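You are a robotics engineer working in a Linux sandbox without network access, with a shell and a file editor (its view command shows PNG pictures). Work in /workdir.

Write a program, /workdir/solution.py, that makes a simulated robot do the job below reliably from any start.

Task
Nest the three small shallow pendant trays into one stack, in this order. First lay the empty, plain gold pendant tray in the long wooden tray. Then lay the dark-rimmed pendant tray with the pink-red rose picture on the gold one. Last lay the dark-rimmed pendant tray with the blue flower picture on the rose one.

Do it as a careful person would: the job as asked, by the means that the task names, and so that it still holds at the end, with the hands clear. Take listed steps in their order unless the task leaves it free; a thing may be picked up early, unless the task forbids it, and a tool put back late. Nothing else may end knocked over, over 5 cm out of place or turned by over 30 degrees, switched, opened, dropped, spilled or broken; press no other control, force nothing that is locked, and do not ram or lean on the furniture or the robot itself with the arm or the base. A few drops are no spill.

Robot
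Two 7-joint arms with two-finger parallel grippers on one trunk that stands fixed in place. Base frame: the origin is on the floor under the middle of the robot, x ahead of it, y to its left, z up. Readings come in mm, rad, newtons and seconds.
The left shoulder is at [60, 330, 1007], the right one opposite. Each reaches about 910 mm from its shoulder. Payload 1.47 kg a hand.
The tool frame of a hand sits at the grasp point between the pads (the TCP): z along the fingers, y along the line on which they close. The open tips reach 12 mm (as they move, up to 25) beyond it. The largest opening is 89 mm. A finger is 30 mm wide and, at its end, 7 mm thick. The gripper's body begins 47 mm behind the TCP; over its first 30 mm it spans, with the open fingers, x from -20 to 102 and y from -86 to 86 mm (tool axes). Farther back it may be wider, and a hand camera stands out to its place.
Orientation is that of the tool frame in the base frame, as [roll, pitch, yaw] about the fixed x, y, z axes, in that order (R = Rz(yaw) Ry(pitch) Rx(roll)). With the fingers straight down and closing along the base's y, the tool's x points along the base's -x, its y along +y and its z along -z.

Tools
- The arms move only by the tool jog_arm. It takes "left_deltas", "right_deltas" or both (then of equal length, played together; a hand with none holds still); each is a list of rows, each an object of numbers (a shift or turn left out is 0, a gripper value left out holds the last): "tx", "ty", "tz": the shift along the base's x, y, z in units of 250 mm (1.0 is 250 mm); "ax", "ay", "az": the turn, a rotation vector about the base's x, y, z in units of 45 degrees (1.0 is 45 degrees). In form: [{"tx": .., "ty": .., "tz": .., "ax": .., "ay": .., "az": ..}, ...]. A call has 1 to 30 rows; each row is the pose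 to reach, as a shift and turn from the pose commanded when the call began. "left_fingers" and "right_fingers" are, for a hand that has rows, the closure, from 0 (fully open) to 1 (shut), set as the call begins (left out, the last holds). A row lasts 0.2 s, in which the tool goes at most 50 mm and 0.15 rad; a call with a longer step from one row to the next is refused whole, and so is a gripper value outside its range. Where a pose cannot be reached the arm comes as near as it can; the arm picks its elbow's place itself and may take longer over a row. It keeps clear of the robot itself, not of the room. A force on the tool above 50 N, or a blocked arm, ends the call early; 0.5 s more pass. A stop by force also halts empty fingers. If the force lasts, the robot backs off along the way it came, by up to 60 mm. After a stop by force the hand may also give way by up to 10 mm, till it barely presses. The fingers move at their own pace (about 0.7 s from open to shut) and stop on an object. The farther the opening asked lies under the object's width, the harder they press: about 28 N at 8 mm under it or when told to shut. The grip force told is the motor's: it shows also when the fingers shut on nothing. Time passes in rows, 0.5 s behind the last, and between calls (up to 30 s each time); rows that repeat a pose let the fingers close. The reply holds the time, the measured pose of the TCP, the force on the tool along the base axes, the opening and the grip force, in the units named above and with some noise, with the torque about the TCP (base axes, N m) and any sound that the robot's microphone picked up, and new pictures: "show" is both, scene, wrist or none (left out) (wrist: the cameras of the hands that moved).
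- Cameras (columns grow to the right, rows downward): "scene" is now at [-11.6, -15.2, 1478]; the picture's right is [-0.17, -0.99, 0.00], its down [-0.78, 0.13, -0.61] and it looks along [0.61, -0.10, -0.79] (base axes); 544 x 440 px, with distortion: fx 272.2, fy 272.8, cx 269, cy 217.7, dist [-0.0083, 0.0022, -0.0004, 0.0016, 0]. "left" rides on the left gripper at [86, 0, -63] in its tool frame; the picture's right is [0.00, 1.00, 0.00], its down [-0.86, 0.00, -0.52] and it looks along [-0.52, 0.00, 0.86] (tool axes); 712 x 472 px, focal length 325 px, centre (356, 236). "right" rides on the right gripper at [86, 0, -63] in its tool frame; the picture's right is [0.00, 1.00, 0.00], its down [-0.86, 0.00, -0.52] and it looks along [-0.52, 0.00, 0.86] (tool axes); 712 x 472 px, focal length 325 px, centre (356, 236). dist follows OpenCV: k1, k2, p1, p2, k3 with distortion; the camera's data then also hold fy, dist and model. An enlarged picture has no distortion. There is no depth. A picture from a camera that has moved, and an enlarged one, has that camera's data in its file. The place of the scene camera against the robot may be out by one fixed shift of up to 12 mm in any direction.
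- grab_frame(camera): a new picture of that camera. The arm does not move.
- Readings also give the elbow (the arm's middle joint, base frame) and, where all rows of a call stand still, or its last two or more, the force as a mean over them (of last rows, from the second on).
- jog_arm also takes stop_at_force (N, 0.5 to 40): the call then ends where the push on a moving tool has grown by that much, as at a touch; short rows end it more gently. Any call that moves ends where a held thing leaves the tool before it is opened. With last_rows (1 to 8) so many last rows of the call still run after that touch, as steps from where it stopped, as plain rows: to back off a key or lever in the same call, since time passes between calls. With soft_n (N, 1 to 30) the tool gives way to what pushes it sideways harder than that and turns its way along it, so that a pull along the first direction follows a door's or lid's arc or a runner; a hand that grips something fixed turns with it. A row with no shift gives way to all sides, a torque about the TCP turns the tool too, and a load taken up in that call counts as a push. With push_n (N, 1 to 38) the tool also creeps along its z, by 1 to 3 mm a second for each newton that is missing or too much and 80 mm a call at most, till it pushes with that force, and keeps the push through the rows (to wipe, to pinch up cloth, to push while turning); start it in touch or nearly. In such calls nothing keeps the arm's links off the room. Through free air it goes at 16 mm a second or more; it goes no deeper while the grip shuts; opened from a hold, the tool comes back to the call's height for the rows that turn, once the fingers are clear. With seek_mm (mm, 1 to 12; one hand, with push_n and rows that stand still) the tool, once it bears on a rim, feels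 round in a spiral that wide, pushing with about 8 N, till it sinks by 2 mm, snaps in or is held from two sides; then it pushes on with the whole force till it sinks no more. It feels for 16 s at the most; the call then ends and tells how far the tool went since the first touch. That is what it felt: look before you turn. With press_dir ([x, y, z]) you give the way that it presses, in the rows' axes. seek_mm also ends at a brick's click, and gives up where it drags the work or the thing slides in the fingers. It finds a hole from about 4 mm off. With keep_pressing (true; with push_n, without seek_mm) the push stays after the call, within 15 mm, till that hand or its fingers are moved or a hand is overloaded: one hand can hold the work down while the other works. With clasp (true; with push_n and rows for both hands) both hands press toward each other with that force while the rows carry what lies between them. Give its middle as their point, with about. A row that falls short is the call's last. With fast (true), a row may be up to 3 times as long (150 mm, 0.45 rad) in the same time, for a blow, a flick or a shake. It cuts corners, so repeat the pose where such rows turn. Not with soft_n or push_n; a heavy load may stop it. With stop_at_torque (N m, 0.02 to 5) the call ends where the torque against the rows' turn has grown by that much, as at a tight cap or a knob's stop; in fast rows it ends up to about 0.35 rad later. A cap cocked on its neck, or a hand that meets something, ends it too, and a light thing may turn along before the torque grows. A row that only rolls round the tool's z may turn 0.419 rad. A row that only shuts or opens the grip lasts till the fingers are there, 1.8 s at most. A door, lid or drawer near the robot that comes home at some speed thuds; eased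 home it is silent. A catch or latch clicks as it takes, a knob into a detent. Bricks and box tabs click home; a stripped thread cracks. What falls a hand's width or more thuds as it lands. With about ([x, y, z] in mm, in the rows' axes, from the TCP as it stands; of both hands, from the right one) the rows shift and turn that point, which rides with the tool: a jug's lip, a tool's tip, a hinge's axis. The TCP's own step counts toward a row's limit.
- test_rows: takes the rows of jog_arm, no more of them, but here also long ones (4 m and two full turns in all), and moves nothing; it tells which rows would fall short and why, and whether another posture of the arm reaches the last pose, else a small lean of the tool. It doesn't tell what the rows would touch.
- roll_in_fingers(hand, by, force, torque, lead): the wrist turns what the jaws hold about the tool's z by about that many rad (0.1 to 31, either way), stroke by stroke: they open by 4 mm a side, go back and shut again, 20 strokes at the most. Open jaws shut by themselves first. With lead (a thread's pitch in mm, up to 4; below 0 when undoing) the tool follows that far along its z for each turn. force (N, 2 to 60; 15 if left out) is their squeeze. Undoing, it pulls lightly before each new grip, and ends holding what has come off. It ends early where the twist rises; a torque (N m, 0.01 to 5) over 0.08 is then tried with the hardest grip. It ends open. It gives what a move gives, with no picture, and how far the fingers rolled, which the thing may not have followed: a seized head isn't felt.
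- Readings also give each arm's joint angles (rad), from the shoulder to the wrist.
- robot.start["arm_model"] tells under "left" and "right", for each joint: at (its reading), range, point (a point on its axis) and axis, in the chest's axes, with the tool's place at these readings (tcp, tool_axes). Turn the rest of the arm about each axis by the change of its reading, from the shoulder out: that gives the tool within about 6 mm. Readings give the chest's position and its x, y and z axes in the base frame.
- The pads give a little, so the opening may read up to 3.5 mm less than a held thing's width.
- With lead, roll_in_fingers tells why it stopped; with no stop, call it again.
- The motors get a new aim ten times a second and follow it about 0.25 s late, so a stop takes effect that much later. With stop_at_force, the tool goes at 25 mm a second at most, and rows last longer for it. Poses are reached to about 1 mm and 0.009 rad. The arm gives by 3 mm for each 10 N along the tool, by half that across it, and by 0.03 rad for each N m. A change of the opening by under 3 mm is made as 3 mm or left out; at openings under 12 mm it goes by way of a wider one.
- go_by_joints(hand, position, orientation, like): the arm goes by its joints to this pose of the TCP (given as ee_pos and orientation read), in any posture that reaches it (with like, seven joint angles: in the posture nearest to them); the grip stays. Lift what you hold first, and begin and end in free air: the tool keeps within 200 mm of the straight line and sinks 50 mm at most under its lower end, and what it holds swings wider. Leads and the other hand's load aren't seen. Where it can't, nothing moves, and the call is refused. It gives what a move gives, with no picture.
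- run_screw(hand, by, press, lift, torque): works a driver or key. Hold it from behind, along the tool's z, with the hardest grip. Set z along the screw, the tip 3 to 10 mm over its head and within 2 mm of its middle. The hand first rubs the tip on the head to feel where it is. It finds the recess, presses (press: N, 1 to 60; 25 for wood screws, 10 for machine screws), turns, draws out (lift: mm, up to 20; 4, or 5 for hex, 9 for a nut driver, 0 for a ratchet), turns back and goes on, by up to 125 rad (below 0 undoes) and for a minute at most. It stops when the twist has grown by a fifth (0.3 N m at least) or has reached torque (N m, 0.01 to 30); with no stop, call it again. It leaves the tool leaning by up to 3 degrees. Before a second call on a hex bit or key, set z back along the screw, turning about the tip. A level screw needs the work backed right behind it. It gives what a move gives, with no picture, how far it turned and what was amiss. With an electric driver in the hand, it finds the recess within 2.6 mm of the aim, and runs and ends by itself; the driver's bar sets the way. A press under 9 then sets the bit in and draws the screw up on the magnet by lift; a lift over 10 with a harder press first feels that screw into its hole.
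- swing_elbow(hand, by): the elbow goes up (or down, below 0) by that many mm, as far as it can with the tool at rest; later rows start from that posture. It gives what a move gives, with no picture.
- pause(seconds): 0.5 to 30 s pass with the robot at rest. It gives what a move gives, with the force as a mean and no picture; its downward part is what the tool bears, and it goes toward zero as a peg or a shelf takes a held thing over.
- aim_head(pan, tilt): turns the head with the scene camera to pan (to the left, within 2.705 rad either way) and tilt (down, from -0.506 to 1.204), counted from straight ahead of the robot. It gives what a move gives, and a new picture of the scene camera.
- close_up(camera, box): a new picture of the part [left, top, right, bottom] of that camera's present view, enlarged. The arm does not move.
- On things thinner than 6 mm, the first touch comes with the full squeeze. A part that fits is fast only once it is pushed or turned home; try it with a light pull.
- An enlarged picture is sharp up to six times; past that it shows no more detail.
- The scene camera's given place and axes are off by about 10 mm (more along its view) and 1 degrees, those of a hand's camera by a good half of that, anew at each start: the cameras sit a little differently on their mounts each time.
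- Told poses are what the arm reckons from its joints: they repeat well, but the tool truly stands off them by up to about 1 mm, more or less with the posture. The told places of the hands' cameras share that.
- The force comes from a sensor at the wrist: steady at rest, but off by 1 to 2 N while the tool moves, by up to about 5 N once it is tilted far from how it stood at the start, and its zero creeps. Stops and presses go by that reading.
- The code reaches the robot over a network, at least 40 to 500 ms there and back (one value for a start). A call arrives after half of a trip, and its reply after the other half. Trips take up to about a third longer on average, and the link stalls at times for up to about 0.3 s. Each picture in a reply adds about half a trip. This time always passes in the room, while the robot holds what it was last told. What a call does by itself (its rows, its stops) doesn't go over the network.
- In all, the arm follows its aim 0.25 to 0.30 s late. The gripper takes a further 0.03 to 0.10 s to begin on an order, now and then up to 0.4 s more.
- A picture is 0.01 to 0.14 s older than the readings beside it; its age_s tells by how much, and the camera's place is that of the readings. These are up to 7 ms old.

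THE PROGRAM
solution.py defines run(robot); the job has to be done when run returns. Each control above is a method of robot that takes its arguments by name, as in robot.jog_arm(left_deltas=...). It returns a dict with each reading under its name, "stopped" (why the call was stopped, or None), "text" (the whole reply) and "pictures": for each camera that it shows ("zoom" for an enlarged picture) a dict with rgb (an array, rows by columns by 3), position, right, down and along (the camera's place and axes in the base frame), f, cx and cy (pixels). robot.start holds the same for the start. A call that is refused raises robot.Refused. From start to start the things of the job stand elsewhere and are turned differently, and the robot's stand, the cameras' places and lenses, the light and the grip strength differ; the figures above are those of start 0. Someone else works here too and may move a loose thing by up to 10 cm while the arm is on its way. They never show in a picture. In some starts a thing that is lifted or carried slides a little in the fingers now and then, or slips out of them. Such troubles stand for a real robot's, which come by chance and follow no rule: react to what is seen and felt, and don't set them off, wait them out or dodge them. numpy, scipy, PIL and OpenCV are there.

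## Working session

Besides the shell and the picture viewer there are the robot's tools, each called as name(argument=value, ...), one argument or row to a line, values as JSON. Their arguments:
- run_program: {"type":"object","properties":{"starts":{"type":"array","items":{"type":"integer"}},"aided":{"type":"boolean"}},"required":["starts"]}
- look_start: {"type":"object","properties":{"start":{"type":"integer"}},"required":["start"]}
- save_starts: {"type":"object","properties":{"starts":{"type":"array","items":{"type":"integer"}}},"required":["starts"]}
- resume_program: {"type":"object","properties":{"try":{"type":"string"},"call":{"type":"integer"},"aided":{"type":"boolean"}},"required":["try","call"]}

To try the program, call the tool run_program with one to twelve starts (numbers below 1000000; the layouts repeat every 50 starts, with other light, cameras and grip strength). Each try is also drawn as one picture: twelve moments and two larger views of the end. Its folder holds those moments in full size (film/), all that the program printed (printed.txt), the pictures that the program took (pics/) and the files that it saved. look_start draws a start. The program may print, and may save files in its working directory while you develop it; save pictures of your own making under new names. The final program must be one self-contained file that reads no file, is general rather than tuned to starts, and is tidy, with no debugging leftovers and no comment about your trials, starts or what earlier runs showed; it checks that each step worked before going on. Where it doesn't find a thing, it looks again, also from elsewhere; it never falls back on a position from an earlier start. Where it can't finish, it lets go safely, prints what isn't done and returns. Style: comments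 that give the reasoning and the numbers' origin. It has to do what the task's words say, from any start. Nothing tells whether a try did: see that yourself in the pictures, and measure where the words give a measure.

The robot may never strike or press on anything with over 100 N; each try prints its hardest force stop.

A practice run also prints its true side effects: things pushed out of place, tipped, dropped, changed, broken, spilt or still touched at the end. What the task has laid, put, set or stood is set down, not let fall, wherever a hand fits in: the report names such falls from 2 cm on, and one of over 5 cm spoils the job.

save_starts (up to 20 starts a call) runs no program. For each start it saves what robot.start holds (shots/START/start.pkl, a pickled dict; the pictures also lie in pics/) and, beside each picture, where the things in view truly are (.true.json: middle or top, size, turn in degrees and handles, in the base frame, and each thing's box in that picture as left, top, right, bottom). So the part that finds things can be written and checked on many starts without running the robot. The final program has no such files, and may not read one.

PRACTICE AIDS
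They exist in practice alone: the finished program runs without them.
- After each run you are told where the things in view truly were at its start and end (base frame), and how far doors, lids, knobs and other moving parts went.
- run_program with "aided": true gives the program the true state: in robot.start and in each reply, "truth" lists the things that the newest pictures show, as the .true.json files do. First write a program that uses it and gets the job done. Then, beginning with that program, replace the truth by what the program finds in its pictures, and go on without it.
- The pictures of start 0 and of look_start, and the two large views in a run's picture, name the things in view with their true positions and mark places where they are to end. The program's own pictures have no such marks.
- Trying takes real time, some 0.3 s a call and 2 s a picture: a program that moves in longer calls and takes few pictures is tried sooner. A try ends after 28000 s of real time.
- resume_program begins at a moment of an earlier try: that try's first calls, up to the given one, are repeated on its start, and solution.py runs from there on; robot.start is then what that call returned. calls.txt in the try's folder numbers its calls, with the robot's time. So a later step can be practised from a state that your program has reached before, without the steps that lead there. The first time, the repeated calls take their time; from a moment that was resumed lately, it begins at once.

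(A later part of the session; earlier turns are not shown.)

```bash
cd /workdir && cut -c1-230 runs/010_start8/debug.txt | head -120
```

```text
      #1 l t2 0 [449.8 659.8 994.8] F [0.0, -0.2, 0.1] gap 88.7 q [-0.7, 0.1, -0.0, 1.8, 0.0, 1.3, -2.4] 
      #2 r t4 0 [ 450.  -660.4  995.2] F [-0.2, 0.2, -0.3] gap 88.7 q [-0.5, 0.1, -0.2, 1.8, 0.0, 1.3, 2.4] 
>> survey (0.8)
     measure (view, gold, [ 638. -348.  763.]) -> Disc([ 658.  -358.5  741.1] tilt 2.4 eye 48.0) #7
     measure (view, rose, [564. 302. 763.]) -> Disc([574.9 310.5 749.9] tilt 0.3 eye 200.0) #8
     measure (view, blue flower, [ 564. -238.  763.]) -> Disc([ 584.1 -245.7  737.5] tilt 1.5 eye 188.0) #9
   survey  -> None (Tray([600. -36.] 175.0), (466.0, 0.0), [ 638. -348.], [564. 302.], [ 564. -238.]) TRUE empt [ 649.  -340.6] z763 t0 e41; tray [600.0, -29.0, 764.0] -4.0; rose [563.8 309.3] z763 t0 e199; blue [ 572.9 -231. ] z7
>> locate (gold)
      #10 r t9 9 [ 638.7 -347.8  889.4] F [-0.7, -0.3, 0.2] gap 88.7 q [-0.2, 0.4, 0.2, 1.6, -0.1, 1.1, 2.5] 
     measure (view, gold, [ 651. -335.  764.]) -> Disc([ 654.4 -334.7  755.8] tilt 1.2 eye 40.0) #12
>> calibrate (right, gold, Disc([ 654.4 -334.7  755.8] tilt 1.2 eye 40.0))
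      #13 r t12 10 [ 653.8 -334.7  890.4] F [-0.5, 0.1, 0.4] gap 88.7 q [-0.3, 0.5, 0.3, 1.6, -0.2, 1.1, 1.4] 
     measure (view, gold, [ 645.4 -334.7  764. ]) -> Disc([ 644.5 -332.2  756. ] tilt 1.3 eye 40.0) #15
      #16 r t14 6 [ 654.7 -334.7  800. ] F [0.3, 0.3, 0.2] gap 45.2 q [-0.2, 0.6, 0.2, 1.7, -0.1, 0.9, 2.1] 
     measure (view, gold, [ 601.9 -333.2  764. ]) -> Disc([ 593.  -326.7  756. ] tilt 1.1 eye 40.0) #18
      #19 r t16 6 [ 653.7 -334.7  889.8] F [-0.1, 0.2, -0.2] gap 88.7 q [-0.1, 0.5, 0.1, 1.6, -0.0, 1.1, 2.7] 
     measure (view, gold, [ 601.9 -333.2  764. ]) -> Disc([ 598.8 -331.5  755.5] tilt 0.6 eye 44.0) #21
     calibrate (((R, Disc([ 654.4 -334.7  755.8] tilt 1.2 eye 40.0)), (R, Disc([ 644.5 -332.2  756. ] tilt 1.3 eye 40.0)), (R, Disc([ 593.  -326.7  756. ] tilt 1.1 eye 40.0)), (R, Disc([ 598.8 -331.5  755.5] tilt 0.6 eye 44.0))), 
   calibrate  -> False 
      #22 r t17 1 [ 654.7 -334.9  889.9] F [-0.4, 0.0, 0.5] gap 88.7 q [-0.1, 0.5, 0.1, 1.6, -0.0, 1.1, 2.7] 
     measure (view, gold, [ 596.9 -333.7  764. ]) -> Disc([ 598.3 -331.7  755.4] tilt 0.7 eye 44.0) #24
      #25 r t18 2 [ 597.8 -331.3  890.7] F [-0.3, -0.1, 0.2] gap 88.7 q [-0.1, 0.3, 0.1, 1.9, -0.0, 1.0, 2.7] 
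     measure (view, gold, [ 596.3 -332.2  764. ]) -> Disc([ 598.7 -331.5  756.2] tilt 0.8 eye 44.0) #27
>> calibrate (right, gold, Disc([ 598.7 -331.5  756.2] tilt 0.8 eye 44.0))
      #28 r t22 12 [ 598.9 -332.   889.7] F [0.0, 0.1, 0.2] gap 88.7 q [-0.2, 0.3, 0.2, 1.8, -0.1, 1.0, 1.4] 
     measure (view, gold, [ 588.2 -330.   764. ]) -> Disc([ 587.4 -327.1  755.7] tilt 1.2 eye 40.0) #30
      #31 r t24 6 [ 599.2 -331.1  800.2] F [-0.7, 0.0, 0.6] gap 45.2 q [-0.1, 0.4, 0.1, 1.9, -0.1, 0.8, 2.1] 
     measure (view, gold, [ 591.2 -331.5  764. ]) -> Disc([ 593.2 -326.3  756.5] tilt 0.7 eye 36.0) #33
      #34 r t26 6 [ 598.4 -331.4  889.5] F [-0.5, 0.3, 0.1] gap 88.4 q [-0.0, 0.3, 0.0, 1.8, -0.0, 1.0, 2.7] 
     measure (view, gold, [ 595.7 -333.   764. ]) -> Disc([ 598.5 -331.6  756.3] tilt 0.4 eye 44.0) #36
     calibrate (((R, Disc([ 598.7 -331.5  756.2] tilt 0.8 eye 44.0)), (R, Disc([ 587.4 -327.1  755.7] tilt 1.2 eye 40.0)), (R, Disc([ 593.2 -326.3  756.5] tilt 0.7 eye 36.0)), (R, Disc([ 598.5 -331.6  756.3] tilt 0.4 eye 44.0))), 
   calibrate  -> False 
      #37 r t27 1 [ 598.3 -331.4  889.7] F [-0.3, -0.1, 0.4] gap 88.4 q [-0.0, 0.3, 0.0, 1.8, -0.0, 1.0, 2.7] 
     measure (view, gold, [ 590.7 -336.5  764. ]) -> Disc([ 590.4 -336.   763. ] tilt 0.3 eye 44.0) #39
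     measure (view, gold, [ 590.4 -336.   763. ]) -> Disc([ 590.4 -336.1  762.9] tilt 0.3 eye 44.0) #40
   locate  -> (right, Disc([ 590.4 -336.1  762.9] tilt 0.3 eye 44.0)) obst ([ 570.4 -234. ]) TRUE empt [ 592.1 -335.7] z763 t0 e43; tray [600.0, -29.0, 764.0] -4.0; rose [563.8 309.3] z763 t0 e199; blue [ 572.9 -231. ] z763 t0 e19
>> measure_tray (right)
      #41 r t29 6 [571.  -77.3 960.2] F [-0.1, -0.5, 0.1] gap 88.4 q [0.3, 0.3, 0.2, 1.6, -0.1, 1.2, 2.8] 
   measure_tray  -> None Tray([597.4 -28.2] 176.6) TRUE empt [ 592.1 -335.7] z763 t0 e43; tray [600.0, -29.0, 764.0] -4.0; rose [563.8 309.3] z763 t0 e199; blue [ 572.9 -231. ] z763 t0 e194
>> locate (gold)
      #43 r t32 6 [ 591.  -334.2  890.5] F [0.0, 0.3, 0.1] gap 88.4 q [-0.1, 0.3, 0.1, 1.9, -0.0, 1.0, 2.7] 
     measure (view, gold, [ 589.9 -336.5  764. ]) -> Disc([ 590.4 -335.9  762.9] tilt 0.2 eye 40.0) #45
     measure (view, gold, [ 590.4 -335.9  762.9]) -> Disc([ 590.4 -335.9  762.9] tilt 0.5 eye 44.0) #46
   locate  -> (right, Disc([ 590.4 -335.9  762.9] tilt 0.5 eye 44.0)) obst ([ 570.4 -233.9]) TRUE empt [ 592.1 -335.7] z763 t0 e43; tray [600.0, -29.0, 764.0] -4.0; rose [563.8 309.3] z763 t0 e199; blue [ 572.9 -231. ] z763 t0 e19
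     plan_grip (right, Disc([ 590.4 -335.9  762.9] tilt 0.5 eye 44.0), 0) -> ([ 590.4 -335.9], 30.0) 
>> pick_up (right, gold, Disc([ 590.4 -335.9  762.9] tilt 0.5 eye 44.0), [ 590.4 -335.9], 30.0, 0)
      #47 r t34 1 [ 589.9 -336.6  889.4] F [0.2, 0.3, 0.1] gap 88.4 q [-0.1, 0.2, 0.1, 1.9, -0.0, 1.0, 2.6] 
      #48 r t36 2 [ 590.4 -336.3  800.4] F [-0.2, 0.2, 0.1] gap 44.8 q [-0.1, 0.4, 0.0, 2.0, -0.0, 0.8, 2.6] 
     measure (view, gold, [ 588.9 -335.9  762.9]) -> Disc([ 590.1 -335.   762.7] tilt 0.1 eye 48.0) #50
      #51 r t38 8 [ 589.7 -334.5  764.6] F [-0.3, -0.2, 0.2] gap 44.8 q [-0.0, 0.4, 0.0, 2.0, -0.0, 0.7, 2.6] 
      #52 r t40 10 [ 589.9 -335.2  759.1] F [-0.2, 0.2, -0.2] gap 44.8 q [-0.0, 0.5, 0.0, 2.0, -0.0, 0.7, 2.6] stopped in row 6 (right hand): the force on the tool changed by as much as was a
     touch_down ([ 590.1 -335.   758.5]) -> 0.6 
      #53 r t41 1 [ 590.2 -335.4  760.2] F [0.4, -0.2, 2.8] gap 31.7 q [-0.0, 0.5, 0.0, 2.0, -0.0, 0.7, 2.6] 
      #54 r t42 3 [ 589.4 -335.   782. ] F [-0.2, 0.2, 0.0] gap 31.7 q [-0.0, 0.4, 0.0, 2.0, -0.0, 0.7, 2.6] 
>> lay (right, gold)
>> put_down (right, gold, [597.4 -28.2], 764.0, 135.0)
      #55 r t47 21 [598.2 -27.2 782.8] F [0.5, 0.1, -0.2] gap 31.7 q [0.1, 0.7, 0.5, 1.5, -0.4, 1.0, 1.0] 
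      #56 r t48 3 [597.3 -29.1 770. ] F [-0.5, -0.1, 0.4] gap 31.7 q [0.1, 0.8, 0.5, 1.6, -0.4, 0.9, 1.0] 
      #57 r t50 10 [597.1 -28.2 764.3] F [0.1, 0.3, 0.5] gap 31.7 q [0.1, 0.8, 0.5, 1.6, -0.4, 0.9, 1.0] stopped in row 6 (right hand): the force on the tool changed by as much as was a
     touch_down ([597.4 -28.2 764. ]) -> 0.3 
      #58 r t51 1 [597.1 -28.2 764.3] F [0.0, 0.2, 0.3] gap 45.5 q [0.1, 0.8, 0.5, 1.6, -0.4, 0.9, 1.0] 
      #59 r t52 3 [597.3 -28.6 800.5] F [0.1, -0.1, 0.0] gap 45.5 q [0.1, 0.7, 0.5, 1.6, -0.4, 1.0, 1.0] 
>> locate (gold)
      #60 r t54 2 [598.  -26.4 890.2] F [-0.4, 0.2, 0.4] gap 88.7 q [0.1, 0.6, 0.5, 1.4, -0.3, 1.2, 1.0] 
     measure (view, gold, [594.7 -27.7 764. ]) -> Disc([596.5 -28.2 767.2] tilt 0.7 eye 180.0) #62
     measure (view, gold, [596.5 -28.2 767.2]) -> Disc([596.4 -28.2 767. ] tilt 0.8 eye 176.0) #63
   locate  -> (right, Disc([596.4 -28.2 767. ] tilt 0.8 eye 176.0)) obst () TRUE empt [597.  -28.2] z767 t0 e177; tray [600.0, -29.0, 764.0] -4.0; rose [563.8 309.3] z763 t0 e199; blue [ 572.9 -231. ] z763 t0 e194
>> is_laid (right, gold, Disc([596.4 -28.2 767. ] tilt 0.8 eye 176.0))
      #64 r t56 3 [596.3 -28.7 799. ] F [-0.3, 0.2, 0.4] gap 44.8 q [0.1, 0.7, 0.5, 1.5, -0.4, 1.0, 1.0] 
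     measure (view, gold, [596.4 -28.2 767. ]) -> Disc([596.2 -27.8 767.3] tilt 0.3 eye 184.0) #66
     is_nested (Disc([596.2 -27.8 767.3] tilt 0.3 eye 184.0), 0) -> True 
>> measure_tray (right)
      #67 r t57 4 [645.2 -41.4 959.8] F [-0.3, 0.2, 0.2] gap 88.7 q [0.2, 0.7, 0.5, 1.0, -0.3, 1.5, 0.9] 
   measure_tray  -> None Tray([601.7 -29.7] 176.5) TRUE empt [597.  -28.2] z767 t0 e177; tray [600.0, -29.0, 764.0] -4.0; rose [563.8 309.3] z763 t0 e199; blue [ 572.9 -231. ] z763 t0 e194
   is_laid  -> True 
>> locate (rose)
      #69 r t59 1 [645.4 -41.5 960.2] F [-0.2, 0.2, 0.2] gap 88.7 q [0.2, 0.7, 0.5, 1.0, -0.3, 1.5, 0.9] 
      #70 r t64 26 [ 450.5 -659.3  994.9] F [0.2, 0.3, 0.4] gap 88.7 q [-0.6, 0.1, -0.1, 1.8, 0.0, 1.3, 2.4] 
      #71 r t65 0 [ 450.  -659.6  995.4] F [0.2, -0.2, 0.3] gap 88.7 q [-0.6, 0.1, -0.1, 1.8, 0.0, 1.3, 2.4] 
      #72 l t68 9 [564.1 301.5 889.6] F [0.1, 0.0, -0.3] gap 88.7 q [-0.2, 0.2, 0.3, 2.0, -0.1, 1.0, -2.4] 
     measure (view, rose, [575.5 310.5 764. ]) -> Disc([572.2 310.5 776.4] tilt 0.4 eye 200.0) #74
>> calibrate (left, rose, Disc([572.2 310.5 776.4] tilt 0.4 eye 200.0))
      #75 l t71 10 [572.4 311.2 890.5] F [-0.1, 0.1, 0.2] gap 88.7 q [-0.2, 0.2, 0.2, 2.0, -0.0, 1.0, -1.3] 
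     measure (view, rose, [564.7 319.5 764. ]) -> Disc([566.9 316.9 776.7] tilt 0.5 eye 200.0) #77
      #78 l t73 6 [571.9 310.6 799.7] F [-0.1, -0.1, -0.3] gap 45.2 q [-0.2, 0.3, 0.3, 2.0, -0.1, 0.8, -1.9] 
     measure (view, rose, [575.2 319.5 764. ]) -> Disc([570.8 313.4 777.3] tilt 0.5 eye 204.0) #80
      #81 l t75 6 [572.4 310.1 890.5] F [0.1, 0.1, 0.1] gap 88.7 q [-0.3, 0.2, 0.4, 2.0, -0.1, 1.0, -2.6] 
     measure (view, rose, [576.7 307.5 764. ]) -> Disc([572.1 308.7 776.6] tilt 0.4 eye 200.0) #83
     calibrate (((R, Disc([572.2 310.5 776.4] tilt 0.4 eye 200.0)), (R, Disc([566.9 316.9 776.7] tilt 0.5 eye 200.0)), (R, Disc([570.8 313.4 777.3] tilt 0.5 eye 204.0)), (R, Disc([572.1 308.7 776.6] tilt 0.4 eye 200.0))), 763.0) -
   calibrate  -> False 
      #84 l t76 1 [572.3 310.9 890. ] F [-0.2, -0.1, -0.3] gap 88.7 q [-0.3, 0.2, 0.4, 2.0, -0.1, 1.0, -2.6] 
     measure (view, rose, [564.2 307.  764. ]) -> Disc([564.7 309.2 762.7] tilt 0.2 eye 200.0) #86
     measure (view, rose, [564.7 309.2 762.7]) -> Disc([564.6 309.2 762.8] tilt 0.2 eye 200.0) #87
   locate  -> (left, Disc([564.6 309.2 762.8] tilt 0.2 eye 200.0)) obst () TRUE empt [597.  -28.2] z767 t0 e177; tray [600.0, -29.0, 764.0] -4.0; rose [563.8 309.3] z763 t0 e199; blue [ 572.9 -231. ] z763 t0 e194
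     plan_grip (left, Disc([564.6 309.2 762.8] tilt 0.2 eye 200.0), 0) -> ([564.6 309.2], 20.0) 
>> pick_up (left, rose, Disc([564.6 309.2 762.8] tilt 0.2 eye 200.0), [564.6 309.2], 20.0, 0)
      #88 l t77 1 [564.3 309.1 889.7] F [0.3, -0.1, -0.1] gap 88.7 q [-0.3, 0.2, 0.4, 2.0, -0.1, 1.0, -2.7] 
      #89 l t79 2 [564.2 309.3 800.2] F [0.1, -0.2, -0.1] gap 45.2 q [-0.3, 0.3, 0.4, 2.1, -0.2, 0.8, -2.7] 
     measure (view, rose, [564.6 307.7 762.8]) -> Disc([564.7 309.4 763.5] tilt 0.1 eye 200.0) #91
      #92 l t81 8 [565.  309.8 764.2] F [-0.2, -0.4, 0.0] gap 45.2 q [-0.3, 0.4, 0.3, 2.1, -0.2, 0.7, -2.6] 
      #93 l t83 10 [564.9 309.1 759.1] F [-0.3, 0.0, 0.4] gap 45.2 q [-0.3, 0.4, 0.3, 2.1, -0.2, 0.7, -2.6] stopped in row 6 (left hand): the force on the tool changed by as much as was as
     touch_down ([564.7 309.4 758.5]) -> 0.6 
      #94 l t84 1 [565.8 308.7 760.2] F [0.3, -0.5, 2.6] gap 32.0 q [-0.3, 0.4, 0.3, 2.1, -0.2, 0.7, -2.6] 
      #95 l t86 3 [564.  309.9 781.8] F [-0.1, -0.1, -0.4] gap 32.0 q [-0.3, 0.4, 0.4, 2.1, -0.2, 0.7, -2.7] 
>> lay (left, rose)
>> sight (left, rose, [596.2 -27.8], 20.0)
      #96 l t89 15 [630.8 -36.3 782.5] F [0.0, -0.3, -0.1] gap 32.0 q [0.3, 1.0, 0.5, 1.1, -0.4, 1.1, -2.6] 
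     measure (view, gold, [597.2 -26.8 767. ]) -> Disc([598.  -27.3 767.6] tilt 0.8 eye 176.0) #98
     is_nested (Disc([598.  -27.3 767.6] tilt 0.8 eye 176.0), 0) -> True 
     measure (view, rose, [630.8 -36.3 785.5]) -> Disc([630.1 -35.3 786.2] tilt 0.7 eye 168.0) #99
   sight  -> [598.8 -28.4] 
>> put_down (left, rose, [598.8 -28.4], 767.0, 20.0)
      #100 l t91 2 [599.8 -28.  784.1] F [0.1, 0.0, -0.2] gap 32.0 q [0.3, 0.8, 0.5, 1.4, -0.4, 1.0, -2.6] 
      #101 l t92 3 [598.4 -29.5 772.2] F [0.0, 0.0, 0.1] gap 32.0 q [0.3, 0.9, 0.5, 1.4, -0.4, 1.0, -2.6] 
      #102 l t94 9 [598.6 -29.  767.2] F [-0.1, -0.2, -0.1] gap 32.0 q [0.3, 0.9, 0.5, 1.4, -0.4, 1.0, -2.6] stopped in row 6 (left hand): the force on the tool changed by as much as was as
     touch_down ([598.8 -28.4 767. ]) -> 0.2 
      #103 l t95 1 [598.7 -29.  767.1] F [-0.3, 0.0, -0.3] gap 44.5 q [0.3, 0.9, 0.5, 1.4, -0.4, 1.0, -2.6] 
      #104 l t96 3 [598.5 -28.4 800.9] F [-0.1, 0.2, -0.1] gap 44.5 q [0.2, 0.8, 0.5, 1.4, -0.4, 1.1, -2.6] 
>> locate (rose)
      #105 l t98 2 [599.5 -27.6 889.7] F [0.0, 0.2, 0.0] gap 88.7 q [0.2, 0.7, 0.5, 1.2, -0.4, 1.3, -2.6] 
```

```bash
cd /workdir && grep -v '^      #' runs/010_start0/debug.txt | cut -c1-260 | head -130
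```

```text
>> survey (0.8)
     measure (view, gold, [ 606. -346.  763.]) -> Disc([ 624.7 -355.8  742.7] tilt 0.5 eye 228.0) #7
     measure (view, rose, [778. 226. 763.]) -> Disc([776.9 224.  764.8] tilt 0.1 eye 36.0) #8
     measure (view, blue flower, [ 712. -260.  763.]) -> Disc([ 727.6 -266.8  745. ] tilt 0.8 eye 296.0) #9
   survey  -> None (Tray([640. -20.] 140.0), (522.0, 0.0), [ 606. -346.], [778. 226.], [ 712. -260.]) TRUE empt [ 610.2 -318.7] z763 t0 e236; tray [633.0, 7.0, 764.0] 138.0; rose [770.3 248.4] z763 t0 e24; blue [ 708.7 -231.7] z763 t0 e305
>> locate (gold)
     measure (view, gold, [ 613.  -316.5  764. ]) -> Disc([ 613.7 -316.9  760.7] tilt 0.7 eye 236.0) #12
>> calibrate (right, gold, Disc([ 613.7 -316.9  760.7] tilt 0.7 eye 236.0))
     measure (view, gold, [ 610.7 -316.9  764. ]) -> Disc([ 609.5 -314.9  760.1] tilt 0.6 eye 236.0) #15
     measure (view, gold, [ 612.2 -318.4  764. ]) -> Disc([ 613.  -316.   761.3] tilt 0.4 eye 236.0) #18
     measure (view, gold, [ 612.2 -318.4  764. ]) -> Disc([ 614.4 -317.6  760.5] tilt 0.5 eye 236.0) #21
     calibrate (((R, Disc([ 613.7 -316.9  760.7] tilt 0.7 eye 236.0)), (R, Disc([ 609.5 -314.9  760.1] tilt 0.6 eye 236.0)), (R, Disc([ 613.  -316.   761.3] tilt 0.4 eye 236.0)), (R, Disc([ 614.4 -317.6  760.5] tilt 0.5 eye 236.0))), 763.0) -> True [ 3.7  1.8 
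   calibrate  -> False 
     measure (view, gold, [ 610.2 -320.4  764. ]) -> Disc([ 610.3 -319.1  763.3] tilt 0.4 eye 236.0) #24
     measure (view, gold, [ 610.3 -319.1  763.3]) -> Disc([ 610.3 -319.2  763.3] tilt 0.3 eye 236.0) #25
   locate  -> (right, Disc([ 610.3 -319.2  763.3] tilt 0.3 eye 236.0)) obst ([ 712.3 -231.1]) TRUE empt [ 610.2 -318.7] z763 t0 e236; tray [633.0, 7.0, 764.0] 138.0; rose [770.3 248.4] z763 t0 e24; blue [ 708.7 -231.7] z763 t0 e305
>> measure_tray (right)
   measure_tray  -> None Tray([633.3   9.3] 138.2) TRUE empt [ 610.2 -318.7] z763 t0 e236; tray [633.0, 7.0, 764.0] 138.0; rose [770.3 248.4] z763 t0 e24; blue [ 708.7 -231.7] z763 t0 e305
>> locate (gold)
     measure (view, gold, [ 609.8 -319.6  764. ]) -> Disc([ 610.2 -318.9  763. ] tilt 0.4 eye 236.0) #30
     measure (view, gold, [ 610.2 -318.9  763. ]) -> Disc([ 610.6 -319.2  763.3] tilt 0.4 eye 236.0) #31
   locate  -> (right, Disc([ 610.6 -319.2  763.3] tilt 0.4 eye 236.0)) obst ([ 712.2 -230.9]) TRUE empt [ 610.2 -318.7] z763 t0 e236; tray [633.0, 7.0, 764.0] 138.0; rose [770.3 248.4] z763 t0 e24; blue [ 708.7 -231.7] z763 t0 e305
     plan_grip (right, Disc([ 610.6 -319.2  763.3] tilt 0.4 eye 236.0), 0) -> ([ 610.6 -319.2], 40.0) 
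>> pick_up (right, gold, Disc([ 610.6 -319.2  763.3] tilt 0.4 eye 236.0), [ 610.6 -319.2], 40.0, 0)
     measure (view, gold, [ 609.1 -320.7  763.3]) -> Disc([ 610.6 -318.9  763.2] tilt 0.6 eye 236.0) #35
     touch_down ([ 610.6 -318.9  758.5]) -> -0.1 
>> lay (right, gold)
>> put_down (right, gold, [629.5  12.6], 764.0, 95.0)
!! put_down Mishap('the gold pendant is not in the fingers')
!! lay Mishap('the gold pendant is not in the fingers')
>> locate (gold)
     measure (view, gold, [ 612.3 -276.6  764. ]) -> Disc([ 611.6 -275.7  762.9] tilt 0.3 eye 244.0) #44
     measure (view, gold, [ 612.6 -276.2  764. ]) -> Disc([ 611.9 -275.3  762.9] tilt 0.1 eye 248.0) #47
     measure (view, gold, [ 611.9 -275.3  762.9]) -> Disc([ 611.9 -275.5  763.1] tilt 0.2 eye 248.0) #48
   locate  -> (right, Disc([ 611.9 -275.5  763.1] tilt 0.2 eye 248.0)) obst ([ 713.9 -233.3]) TRUE empt [ 611.6 -275.3] z763 t0 e246; tray [633.0, 7.0, 764.0] 138.0; rose [770.3 248.4] z763 t0 e24; blue [ 708.7 -231.7] z763 t0 e305
>> measure_tray (right)
   measure_tray  -> None Tray([633.7   7.9] 138.4) TRUE empt [ 611.6 -275.3] z763 t0 e246; tray [633.0, 7.0, 764.0] 138.0; rose [770.3 248.4] z763 t0 e24; blue [ 708.7 -231.7] z763 t0 e305
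>> locate (gold)
     measure (view, gold, [ 611.4 -277.3  764. ]) -> Disc([ 612.  -274.5  763.4] tilt 0.2 eye 248.0) #53
     measure (view, gold, [ 612.  -274.5  763.4]) -> Disc([ 611.7 -275.1  763.1] tilt 0.3 eye 248.0) #54
   locate  -> (right, Disc([ 611.7 -275.1  763.1] tilt 0.3 eye 248.0)) obst ([ 712.  -234.5]) TRUE empt [ 611.6 -275.3] z763 t0 e246; tray [633.0, 7.0, 764.0] 138.0; rose [770.3 248.4] z763 t0 e24; blue [ 708.7 -231.7] z763 t0 e305
     plan_grip (right, Disc([ 611.7 -275.1  763.1] tilt 0.3 eye 248.0), 0) -> ([ 611.7 -275.1], 50.0) 
>> pick_up (right, gold, Disc([ 611.7 -275.1  763.1] tilt 0.3 eye 248.0), [ 611.7 -275.1], 50.0, 0)
     measure (view, gold, [ 611.7 -275.1  763.1]) -> Disc([ 611.8 -275.3  763.7] tilt 0.5 eye 244.0) #58
     touch_down ([ 611.8 -275.3  758.5]) -> -0.1 
>> lay (right, gold)
>> put_down (right, gold, [629.9  11.2], 764.0, 95.0)
     touch_down ([629.9  11.2 764. ]) -> -0.4 
>> locate (gold)
     measure (view, gold, [631.3  11.3 764. ]) -> Disc([631.2  11.3 767.2] tilt 0.4 eye 316.0) #70
     measure (view, gold, [631.2  11.3 767.2]) -> Disc([631.2  11.3 767.4] tilt 0.5 eye 316.0) #71
   locate  -> (right, Disc([631.2  11.3 767.4] tilt 0.5 eye 316.0)) obst () TRUE empt [630.1  11.8] z767 t0 e316; tray [633.0, 7.0, 764.0] 138.0; rose [770.3 248.4] z763 t0 e24; blue [ 708.7 -231.7] z763 t0 e305
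>> is_laid (right, gold, Disc([631.2  11.3 767.4] tilt 0.5 eye 316.0))
     measure (view, gold, [631.2   9.8 767.4]) -> Disc([631.4  11.6 767.4] tilt 0.1 eye 316.0) #74
     is_nested (Disc([631.4  11.6 767.4] tilt 0.1 eye 316.0), 0) -> True 
>> measure_tray (right)
   measure_tray  -> None Tray([634.8   5.1] 138.4) TRUE empt [630.1  11.8] z767 t0 e316; tray [633.0, 7.0, 764.0] 138.0; rose [770.3 248.4] z763 t0 e24; blue [ 708.7 -231.7] z763 t0 e305
   is_laid  -> True 
>> locate (rose)
     measure (view, rose, [777.5 254.  764. ]) -> Disc([771.  247.5 774.2] tilt 1.2 eye 20.0) #82
>> calibrate (left, rose, Disc([771.  247.5 774.2] tilt 1.2 eye 20.0))
     measure (view, rose, [774. 255. 764.]) -> Disc([772.7 248.1 773.8] tilt 0.6 eye 20.0) #85
     measure (view, rose, [805.5 279.  764. ]) -> None #88
   calibrate  -> False 
     measure (view, rose, [851.5 310.  764. ]) -> Disc([841.7 303.2 776.1] tilt 0.9 eye 20.0) #93
     measure (view, rose, [850.2 307.2 764. ]) -> Disc([842.1 303.  775.6] tilt 0.9 eye 24.0) #96
>> calibrate (left, rose, Disc([842.1 303.  775.6] tilt 0.9 eye 24.0))
     measure (view, rose, [848.1 310.5 764. ]) -> Disc([844.  303.9 773.5] tilt 0.8 eye 24.0) #99
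     measure (view, rose, [854.1 307.5 764. ]) -> Disc([842.5 302.2 774.9] tilt 0.7 eye 20.0) #102
     measure (view, rose, [852.6 307.5 764. ]) -> Disc([841.9 303.2 775.1] tilt 0.9 eye 24.0) #105
     calibrate (((R, Disc([842.1 303.  775.6] tilt 0.9 eye 24.0)), (R, Disc([844.  303.9 773.5] tilt 0.8 eye 24.0)), (R, Disc([842.5 302.2 774.9] tilt 0.7 eye 20.0)), (R, Disc([841.9 303.2 775.1] tilt 0.9 eye 24.0))), 763.0) -> True [-3.7  1.3 10.2] [ 0.04  0.
   calibrate  -> False 
     measure (view, rose, [841.6 307.  764. ]) -> Disc([842.7 304.5 763.5] tilt 0.2 eye 24.0) #108
     measure (view, rose, [842.7 304.5 763.5]) -> Disc([842.8 304.6 763.3] tilt 0.3 eye 24.0) #109
   locate  -> (left, Disc([842.8 304.6 763.3] tilt 0.3 eye 24.0)) obst () TRUE empt [630.1  11.8] z767 t0 e316; tray [633.0, 7.0, 764.0] 138.0; rose [841.5 305.1] z763 t0 e28; blue [ 708.7 -231.7] z763 t0 e305
     plan_grip (left, Disc([842.8 304.6 763.3] tilt 0.3 eye 24.0), 0) -> None 
>> slide (left, rose, Disc([842.8 304.6 763.3] tilt 0.3 eye 24.0))
     measure (view, rose, [842.8 307.6 763.3]) -> Disc([842.2 304.6 763. ] tilt 0.7 eye 28.0) #113
     touch_down ([851.8 304.6 768.7], [-25.   0.]) -> -0.0 
>> locate (rose)
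     measure (view, rose, [737.8 305.6 764. ]) -> Disc([736.8 303.7 762.6] tilt 0.5 eye 28.0) #121
     measure (view, rose, [736.8 303.7 762.6]) -> Disc([736.7 303.7 762.7] tilt 0.5 eye 28.0) #122
   locate  -> (left, Disc([736.7 303.7 762.7] tilt 0.5 eye 28.0)) obst () TRUE empt [630.1  11.8] z767 t0 e316; tray [633.0, 7.0, 764.0] 138.0; rose [735.5 304.1] z763 t0 e29; blue [ 708.7 -231.7] z763 t0 e305
     plan_grip (left, Disc([736.7 303.7 762.7] tilt 0.5 eye 28.0), 0) -> ([736.7 303.7], 20.0) 
>> pick_up (left, rose, Disc([736.7 303.7 762.7] tilt 0.5 eye 28.0), [736.7 303.7], 20.0, 0)
     measure (view, rose, [735.2 305.2 762.7]) -> Disc([736.9 303.7 763.4] tilt 0.3 eye 24.0) #126
     touch_down ([736.9 303.7 758.5]) -> 0.3 
>> lay (left, rose)
>> sight (left, rose, [631.4  11.6], 20.0)
     measure (view, gold, [630.9  11.1 767. ]) -> Disc([631.5  11.6 767.1] tilt 1.6 eye 312.0) #133
     is_nested (Disc([631.5  11.6 767.1] tilt 1.6 eye 312.0), 0) -> True 
     measure (view, rose, [667.3   6.3 786.2]) -> Disc([666.7   5.8 786.7] tilt 0.8 eye 356.0) #134
   sight  -> [632.   12.1] 
>> put_down (left, rose, [632.   12.1], 767.0, 20.0)
     touch_down ([632.   12.1 767. ]) -> 0.0 
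>> locate (rose)
     measure (view, rose, [636.6  11.8 764. ]) -> Disc([632.4  11.7 769.5] tilt 0.5 eye 0.0) #142
     measure (view, rose, [632.4  11.7 769.5]) -> Disc([632.7  11.7 769.7] tilt 0.6 eye 0.0) #143
   locate  -> (left, Disc([632.7  11.7 769.7] tilt 0.6 eye 0.0)) obst () TRUE empt [630.1  11.8] z767 t0 e316; tray [633.0, 7.0, 764.0] 138.0; rose [631.   11.9] z770 t0 e2; blue [ 708.7 -231.7] z763 t0 e305
>> is_laid (left, rose, Disc([632.7  11.7 769.7] tilt 0.6 eye 0.0))
     measure (view, rose, [631.2  13.2 769.7]) -> Disc([632.6  11.7 770.4] tilt 0.4 eye 8.0) #146
     overhang (Disc([632.6  11.7 770.4] tilt 0.4 eye 8.0), 1) -> 0.0 
     is_nested (Disc([632.6  11.7 770.4] tilt 0.4 eye 8.0), 1) -> True 
     overhang (Disc([632.7  11.7 769.7] tilt 0.6 eye 0.0), 1) -> 0.0 
>> measure_tray (left)
   measure_tray  -> None Tray([632.5   8.8] 138.0) TRUE empt [630.1  11.8] z767 t0 e316; tray [633.0, 7.0, 764.0] 138.0; rose [631.   11.9] z770 t0 e2; blue [ 708.7 -231.7] z763 t0 e305
   is_laid  -> True 
>> locate (blue flower)
     measure (view, blue flower, [ 711.5 -232.   764. ]) -> Disc([ 709.8 -232.3  763.6] tilt 0.0 eye 300.0) #154
     measure (view, blue flower, [ 709.8 -232.3  763.6]) -> Disc([ 709.7 -232.3  763.8] tilt 0.1 eye 304.0) #155
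   locate  -> (right, Disc([ 709.7 -232.3  763.8] tilt 0.1 eye 304.0)) obst ([899.8 -56.3], [ 877.8 -226.3]) TRUE empt [630.1  11.8] z767 t0 e316; tray [633.0, 7.0, 764.0] 138.0; rose [631.   11.9] z770 t0 e2; blue [ 708.7 -231.7] z763 t0 e305
     plan_grip (right, Disc([ 709.7 -232.3  763.8] tilt 0.1 eye 304.0), 0) -> ([ 709.7 -232.3], 285.0) 
>> pick_up (right, blue flower, Disc([ 709.7 -232.3  763.8] tilt 0.1 eye 304.0), [ 709.7 -232.3], 285.0, 0)
     measure (view, blue flower, [ 711.2 -230.8  763.8]) -> Disc([ 709.1 -232.2  763.7] tilt 0.5 eye 300.0) #160
     touch_down ([ 709.1 -232.2  758.5]) -> 0.0 
>> lay (right, blue flower)
>> sight (right, blue flower, [632.6  11.7], 285.0)
!! sight Mishap('the blue flower pendant is not in the fingers')
!! lay Mishap('the blue flower pendant is not in the fingers')
>> locate (blue flower)
     measure (view, blue flower, [ 677.8 -119.3  764. ]) -> Disc([ 672.9 -116.2  771.8] tilt 32.7 eye 304.0) #169
     measure (view, blue flower, [ 676.9 -119.7  764. ]) -> Disc([ 672.8 -115.9  772. ] tilt 32.7 eye 312.0) #172
     measure (view, blue flower, [ 672.8 -115.9  772. ]) -> Disc([ 672.9 -116.   771.9] tilt 32.7 eye 312.0) #173
   locate  -> (right, Disc([ 672.9 -116.   771.9] tilt 32.7 eye 312.0)) obst ([856.8  32.1]) TRUE empt [630.1  11.8] z767 t0 e316; tray [633.0, 7.0, 764.0] 138.0; rose [631.   11.9] z770 t0 e2; blue [ 672.8 -114.6] z781 t32 e303
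>> measure_tray (right)
   measure_tray  -> None Tray([632.5   7.2] 137.2) TRUE empt [630.1  11.8] z767 t0 e316; tray [633.0, 7.0, 764.0] 138.0; rose [631.   11.9] z770 t0 e2; blue [ 672.8 -114.6] z781 t32 e303
>> locate (blue flower)
     measure (view, blue flower, [ 676.8 -119.4  764. ]) -> Disc([ 673. -116.  772.] tilt 32.7 eye 312.0) #178
     measure (view, blue flower, [ 673. -116.  772.]) -> Disc([ 672.9 -115.9  771.9] tilt 32.7 eye 312.0) #179
   locate  -> (right, Disc([ 672.9 -115.9  771.9] tilt 32.7 eye 312.0)) obst ([853.  32.]) TRUE empt [630.1  11.8] z767 t0 e316; tray [633.0, 7.0, 764.0] 138.0; rose [631.   11.9] z770 t0 e2; blue [ 672.8 -114.6] z781 t32 e303
```

```bash
cd /workdir && awk '/#179/{f=1} f' runs/010_start0/debug.txt | sed 's/TRUE.*; blue/TRUE blue/; s/ q \[[^]]*\]//' | cut -c1-200 | grep -v 'measure (view' | head -100
```

```text
   locate  -> (right, Disc([ 672.9 -115.9  771.9] tilt 32.7 eye 312.0)) obst ([853.  32.]) TRUE blue [ 672.8 -114.6] z781 t32 e303
     plan_grip (right, Disc([ 672.9 -115.9  771.9] tilt 32.7 eye 312.0), 0) -> None 
>> slide (right, blue flower, Disc([ 672.9 -115.9  771.9] tilt 32.7 eye 312.0))
      #180 r t191 13 [ 672.9 -116.5  890. ] F [-0.1, 0.0, -0.4] gap 88.6 
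      #181 r t192 4 [ 681.3 -110.5  822.7] F [-0.1, 0.4, -0.2] gap 88.6 
      #184 r t194 1 [ 679.5 -110.3  800.8] F [0.1, -0.1, -0.2] gap 0.0 
      #185 r t195 4 [ 681.2 -109.5  783.9] F [0.2, 0.2, 0.1] gap 0.0 
      #186 r t197 10 [ 680.9 -109.2  777.1] F [-0.2, -0.1, 0.6] gap 0.0 stopped in row 7 (right hand): the force on the tool changed by as much as was a
     touch_down ([ 680.5 -109.9  777.2], [-20. -15.]) -> -0.1 
      #187 r t199 8 [ 645.7 -137.   771.1] F [0.2, 0.0, -0.2] gap 0.0 
      #188 r t201 3 [ 644.4 -137.5  810.9] F [-0.3, -0.1, 0.0] gap 0.0 
>> locate (blue flower)
      #189 r t202 4 [ 641.1 -138.9  890.2] F [-0.3, 0.0, -0.5] gap 88.9 
   locate  -> (right, Disc([ 671.2 -118.   770.9] tilt 208.4 eye 324.0)) obst ([631.4  15.9]) TRUE blue [ 670.8 -116.6] z779 t29 e303
     plan_grip (right, Disc([ 671.2 -118.   770.9] tilt 208.4 eye 324.0), 0) -> None 
>> slide (right, blue flower, Disc([ 671.2 -118.   770.9] tilt 208.4 eye 324.0))
      #193 r t204 5 [ 672.2 -118.3  889.9] F [-0.1, -0.4, -0.2] gap 88.9 
      #194 r t207 4 [ 674.8 -108.7  821.5] F [-0.5, 0.0, 0.0] gap 88.9 
      #197 r t209 1 [ 675.2 -110.3  801. ] F [-0.2, -0.1, -0.4] gap 0.0 
      #198 r t211 4 [ 675.5 -108.4  782.6] F [-0.2, 0.2, -0.1] gap 0.0 
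      #199 r t213 10 [ 675.9 -108.7  775.7] F [-0.4, -0.2, 0.8] gap 0.0 stopped in row 7 (right hand): the force on the tool changed by as much as was a
     touch_down ([ 675.3 -108.9  776.2], [-11.2 -22.4]) -> -0.6 
      #200 r t215 8 [ 657.5 -145.1  769.4] F [-0.3, 0.2, -0.3] gap 0.0 
      #201 r t216 3 [ 657.6 -146.1  809.6] F [-0.3, 0.2, 0.0] gap 0.0 
>> locate (blue flower)
      #202 r t219 4 [ 654.9 -150.6  889.9] F [-0.1, -0.5, -0.2] gap 88.9 
   locate  -> (right, Disc([ 671.  -118.4  770.9] tilt 28.0 eye 308.0)) obst () TRUE blue [ 670.8 -117.6] z779 t28 e303
     plan_grip (right, Disc([ 671.  -118.4  770.9] tilt 28.0 eye 308.0), 0) -> None 
>> slide (right, blue flower, Disc([ 671.  -118.4  770.9] tilt 28.0 eye 308.0))
      #206 r t222 4 [ 670.8 -117.3  889.5] F [-0.2, -0.6, -0.1] gap 88.9 
      #207 r t223 4 [ 677.7 -111.4  821.9] F [-0.2, 0.0, 0.1] gap 88.9 
      #210 r t225 1 [ 677.3 -111.4  801.1] F [-0.4, 0.1, -0.2] gap 0.0 
      #211 r t226 4 [ 677.7 -110.8  782.5] F [0.0, -0.2, 0.1] gap 0.0 
      #212 r t228 10 [ 678.  -111.6  775. ] F [-0.4, -0.3, 0.3] gap 0.0 stopped in row 7 (right hand): the force on the tool changed by as much as was a
     touch_down ([ 677.8 -111.3  776.3], [-17.7 -17.7]) -> -1.3 
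      #213 r t230 7 [ 650.8 -138.3  770.5] F [-0.3, -0.2, -0.2] gap 0.0 
      #214 r t232 3 [ 650.8 -138.2  809.8] F [-0.1, -0.2, -0.3] gap 0.0 
>> locate (blue flower)
      #215 r t234 4 [ 647.4 -143.4  889.7] F [-0.1, -0.5, 0.0] gap 88.9 
   locate  -> (right, Disc([ 670.8 -118.6  770.7] tilt 27.7 eye 308.0)) obst ([630.9  15.4]) TRUE blue [ 670.8 -117.6] z779 t28 e303
     plan_grip (right, Disc([ 670.8 -118.6  770.7] tilt 27.7 eye 308.0), 0) -> None 
>> slide (right, blue flower, Disc([ 670.8 -118.6  770.7] tilt 27.7 eye 308.0))
      #219 r t236 1 [ 671.2 -118.7  891.1] F [-0.2, -0.2, -0.2] gap 88.9 
      #220 r t239 4 [ 676.7 -110.4  820.7] F [-0.3, -0.3, -0.2] gap 88.9 
      #223 r t240 1 [ 677.5 -111.4  800.6] F [-0.4, -0.2, 0.0] gap 0.0 
      #224 r t242 4 [ 677.6 -111.7  782. ] F [-0.3, -0.1, 0.0] gap 0.0 
      #225 r t244 10 [ 677.1 -111.   774.9] F [-0.5, -0.3, 0.7] gap 0.0 stopped in row 8 (right hand): the force on the tool changed by as much as was a
     touch_down ([ 677.3 -111.4  776.1], [-17.7 -17.7]) -> -1.1 
      #226 r t246 7 [ 650.6 -139.2  770.3] F [-0.2, -0.1, -0.1] gap 0.0 
      #227 r t247 3 [ 650.2 -139.9  809.2] F [-0.5, -0.3, -0.3] gap 0.0 
>> locate (blue flower)
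      #228 r t249 4 [ 647.  -143.4  889.9] F [0.0, -0.6, -0.2] gap 88.9 
   locate  -> (right, Disc([ 671.1 -118.5  770.8] tilt 27.5 eye 308.0)) obst ([631.   15.4]) TRUE blue [ 670.8 -117.7] z779 t28 e304
     plan_grip (right, Disc([ 671.1 -118.5  770.8] tilt 27.5 eye 308.0), 0) -> None 
>> slide (right, blue flower, Disc([ 671.1 -118.5  770.8] tilt 27.5 eye 308.0))
      #232 r t250 1 [ 670.9 -117.3  890.8] F [-0.2, -0.4, -0.3] gap 88.9 
      #233 r t252 4 [ 678.1 -111.3  820.9] F [-0.2, 0.3, -0.1] gap 88.9 
      #236 r t254 1 [ 677.3 -111.7  801.2] F [-0.1, -0.2, -0.1] gap 0.0 
      #237 r t255 4 [ 677.5 -111.5  781.7] F [-0.1, -0.1, 0.1] gap 0.0 
      #238 r t257 10 [ 677.4 -111.7  774.7] F [-0.2, -0.2, 0.3] gap 0.0 stopped in row 7 (right hand): the force on the tool changed by as much as was a
     touch_down ([ 677.4 -111.5  776.1], [-17.7 -17.7]) -> -1.5 
      #239 r t259 7 [ 650.8 -138.4  769.4] F [0.2, -0.1, -0.1] gap 0.0 
      #240 r t260 3 [ 651.  -138.3  809.9] F [-0.1, 0.0, 0.0] gap 0.0 
>> locate (blue flower)
      #241 r t262 4 [ 647.  -143.4  889.1] F [0.0, -0.7, -0.4] gap 88.9 
   locate  -> (right, Disc([ 670.7 -118.8  770.8] tilt 27.4 eye 308.0)) obst ([630.7  15.1]) TRUE blue [ 670.8 -117.7] z779 t27 e304
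     plan_grip (right, Disc([ 670.7 -118.8  770.8] tilt 27.4 eye 308.0), 0) -> None 
>> slide (right, blue flower, Disc([ 670.7 -118.8  770.8] tilt 27.4 eye 308.0))
      #245 r t263 1 [ 671.3 -119.3  890.4] F [-0.2, -0.6, -0.5] gap 88.9 
      #246 r t265 4 [ 676.6 -110.9  821.4] F [-0.2, 0.1, -0.3] gap 88.9 
      #249 r t266 1 [ 677.3 -111.3  801.3] F [-0.1, -0.2, -0.1] gap 0.0 
      #250 r t268 4 [ 677.3 -111.   781.7] F [0.1, 0.1, 0.1] gap 0.0 
      #251 r t270 9 [ 677.3 -111.7  774.6] F [-0.4, -0.4, 0.5] gap 0.0 stopped in row 7 (right hand): the force on the tool changed by as much as was a
     touch_down ([ 677.3 -111.4  776.2], [-17.7 -17.7]) -> -1.5 
      #252 r t272 7 [ 650.8 -138.9  770. ] F [-0.3, 0.2, 0.1] gap 0.0 
      #253 r t273 3 [ 650.3 -139.8  809.7] F [-0.4, 0.1, -0.1] gap 0.0 
>> locate (blue flower)
      #254 r t275 4 [ 647.  -143.2  888.9] F [-0.4, -0.2, -0.2] gap 88.9 
   locate  -> (right, Disc([ 670.9 -118.8  770.8] tilt 27.3 eye 308.0)) obst ([630.9  17.2]) TRUE blue [ 670.8 -117.7] z779 t27 e304
     plan_grip (right, Disc([ 670.9 -118.8  770.8] tilt 27.3 eye 308.0), 0) -> None 
>> slide (right, blue flower, Disc([ 670.9 -118.8  770.8] tilt 27.3 eye 308.0))
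      #258 r t278 1 [ 671.  -119.3  891.5] F [-0.2, -0.6, -0.3] gap 88.9 
      #259 r t280 4 [ 677.8 -111.   821.1] F [-0.1, -0.1, 0.0] gap 88.9 
      #262 r t282 1 [ 677.2 -111.3  800.6] F [-0.4, 0.0, -0.2] gap 0.0 
      #263 r t283 4 [ 677.7 -111.2  782.2] F [-0.2, -0.2, -0.1] gap 0.0 
      #264 r t285 10 [ 677.8 -112.7  774.3] F [-0.2, -0.2, 0.6] gap 0.0 stopped in row 8 (right hand): the force on the tool changed by as much as was a
     touch_down ([ 677.5 -111.7  776.2], [-17.7 -17.7]) -> -1.8 
      #265 r t287 7 [ 650.  -138.6  769.3] F [-0.4, -0.1, -0.1] gap 0.0 
      #266 r t288 3 [ 650.1 -139.2  809.7] F [-0.3, 0.0, -0.2] gap 0.0 
>> locate (blue flower)
      #267 r t291 4 [ 646.7 -143.6  889.1] F [-0.3, -0.2, -0.3] gap 88.9 
   locate  -> (right, Disc([ 671.  -118.8  770.6] tilt 27.3 eye 312.0)) obst ([631.   17.2]) TRUE blue [ 670.8 -117.7] z779 t27 e304
     plan_grip (right, Disc([ 671.  -118.8  770.6] tilt 27.3 eye 312.0), 0) -> None 
>> slide (right, blue flower, Disc([ 671.  -118.8  770.6] tilt 27.3 eye 312.0))
      #271 r t293 1 [ 670.8 -118.6  891.1] F [-0.2, -0.2, -0.2] gap 88.9 
      #272 r t295 4 [ 677.4 -111.   820.5] F [-0.4, 0.1, -0.2] gap 88.9 
      #275 r t297 1 [ 677.8 -110.8  800.9] F [-0.1, -0.3, 0.0] gap 0.0 
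      #276 r t298 4 [ 678.  -111.9  781.8] F [-0.1, -0.2, 0.3] gap 0.0 
      #277 r t300 10 [ 677.9 -111.2  774.4] F [-0.3, -0.3, 0.5] gap 0.0 stopped in row 8 (right hand): the force on the tool changed by as much as was a
     touch_down ([ 677.5 -111.4  776. ], [-17.7 -17.7]) -> -1.6 
```

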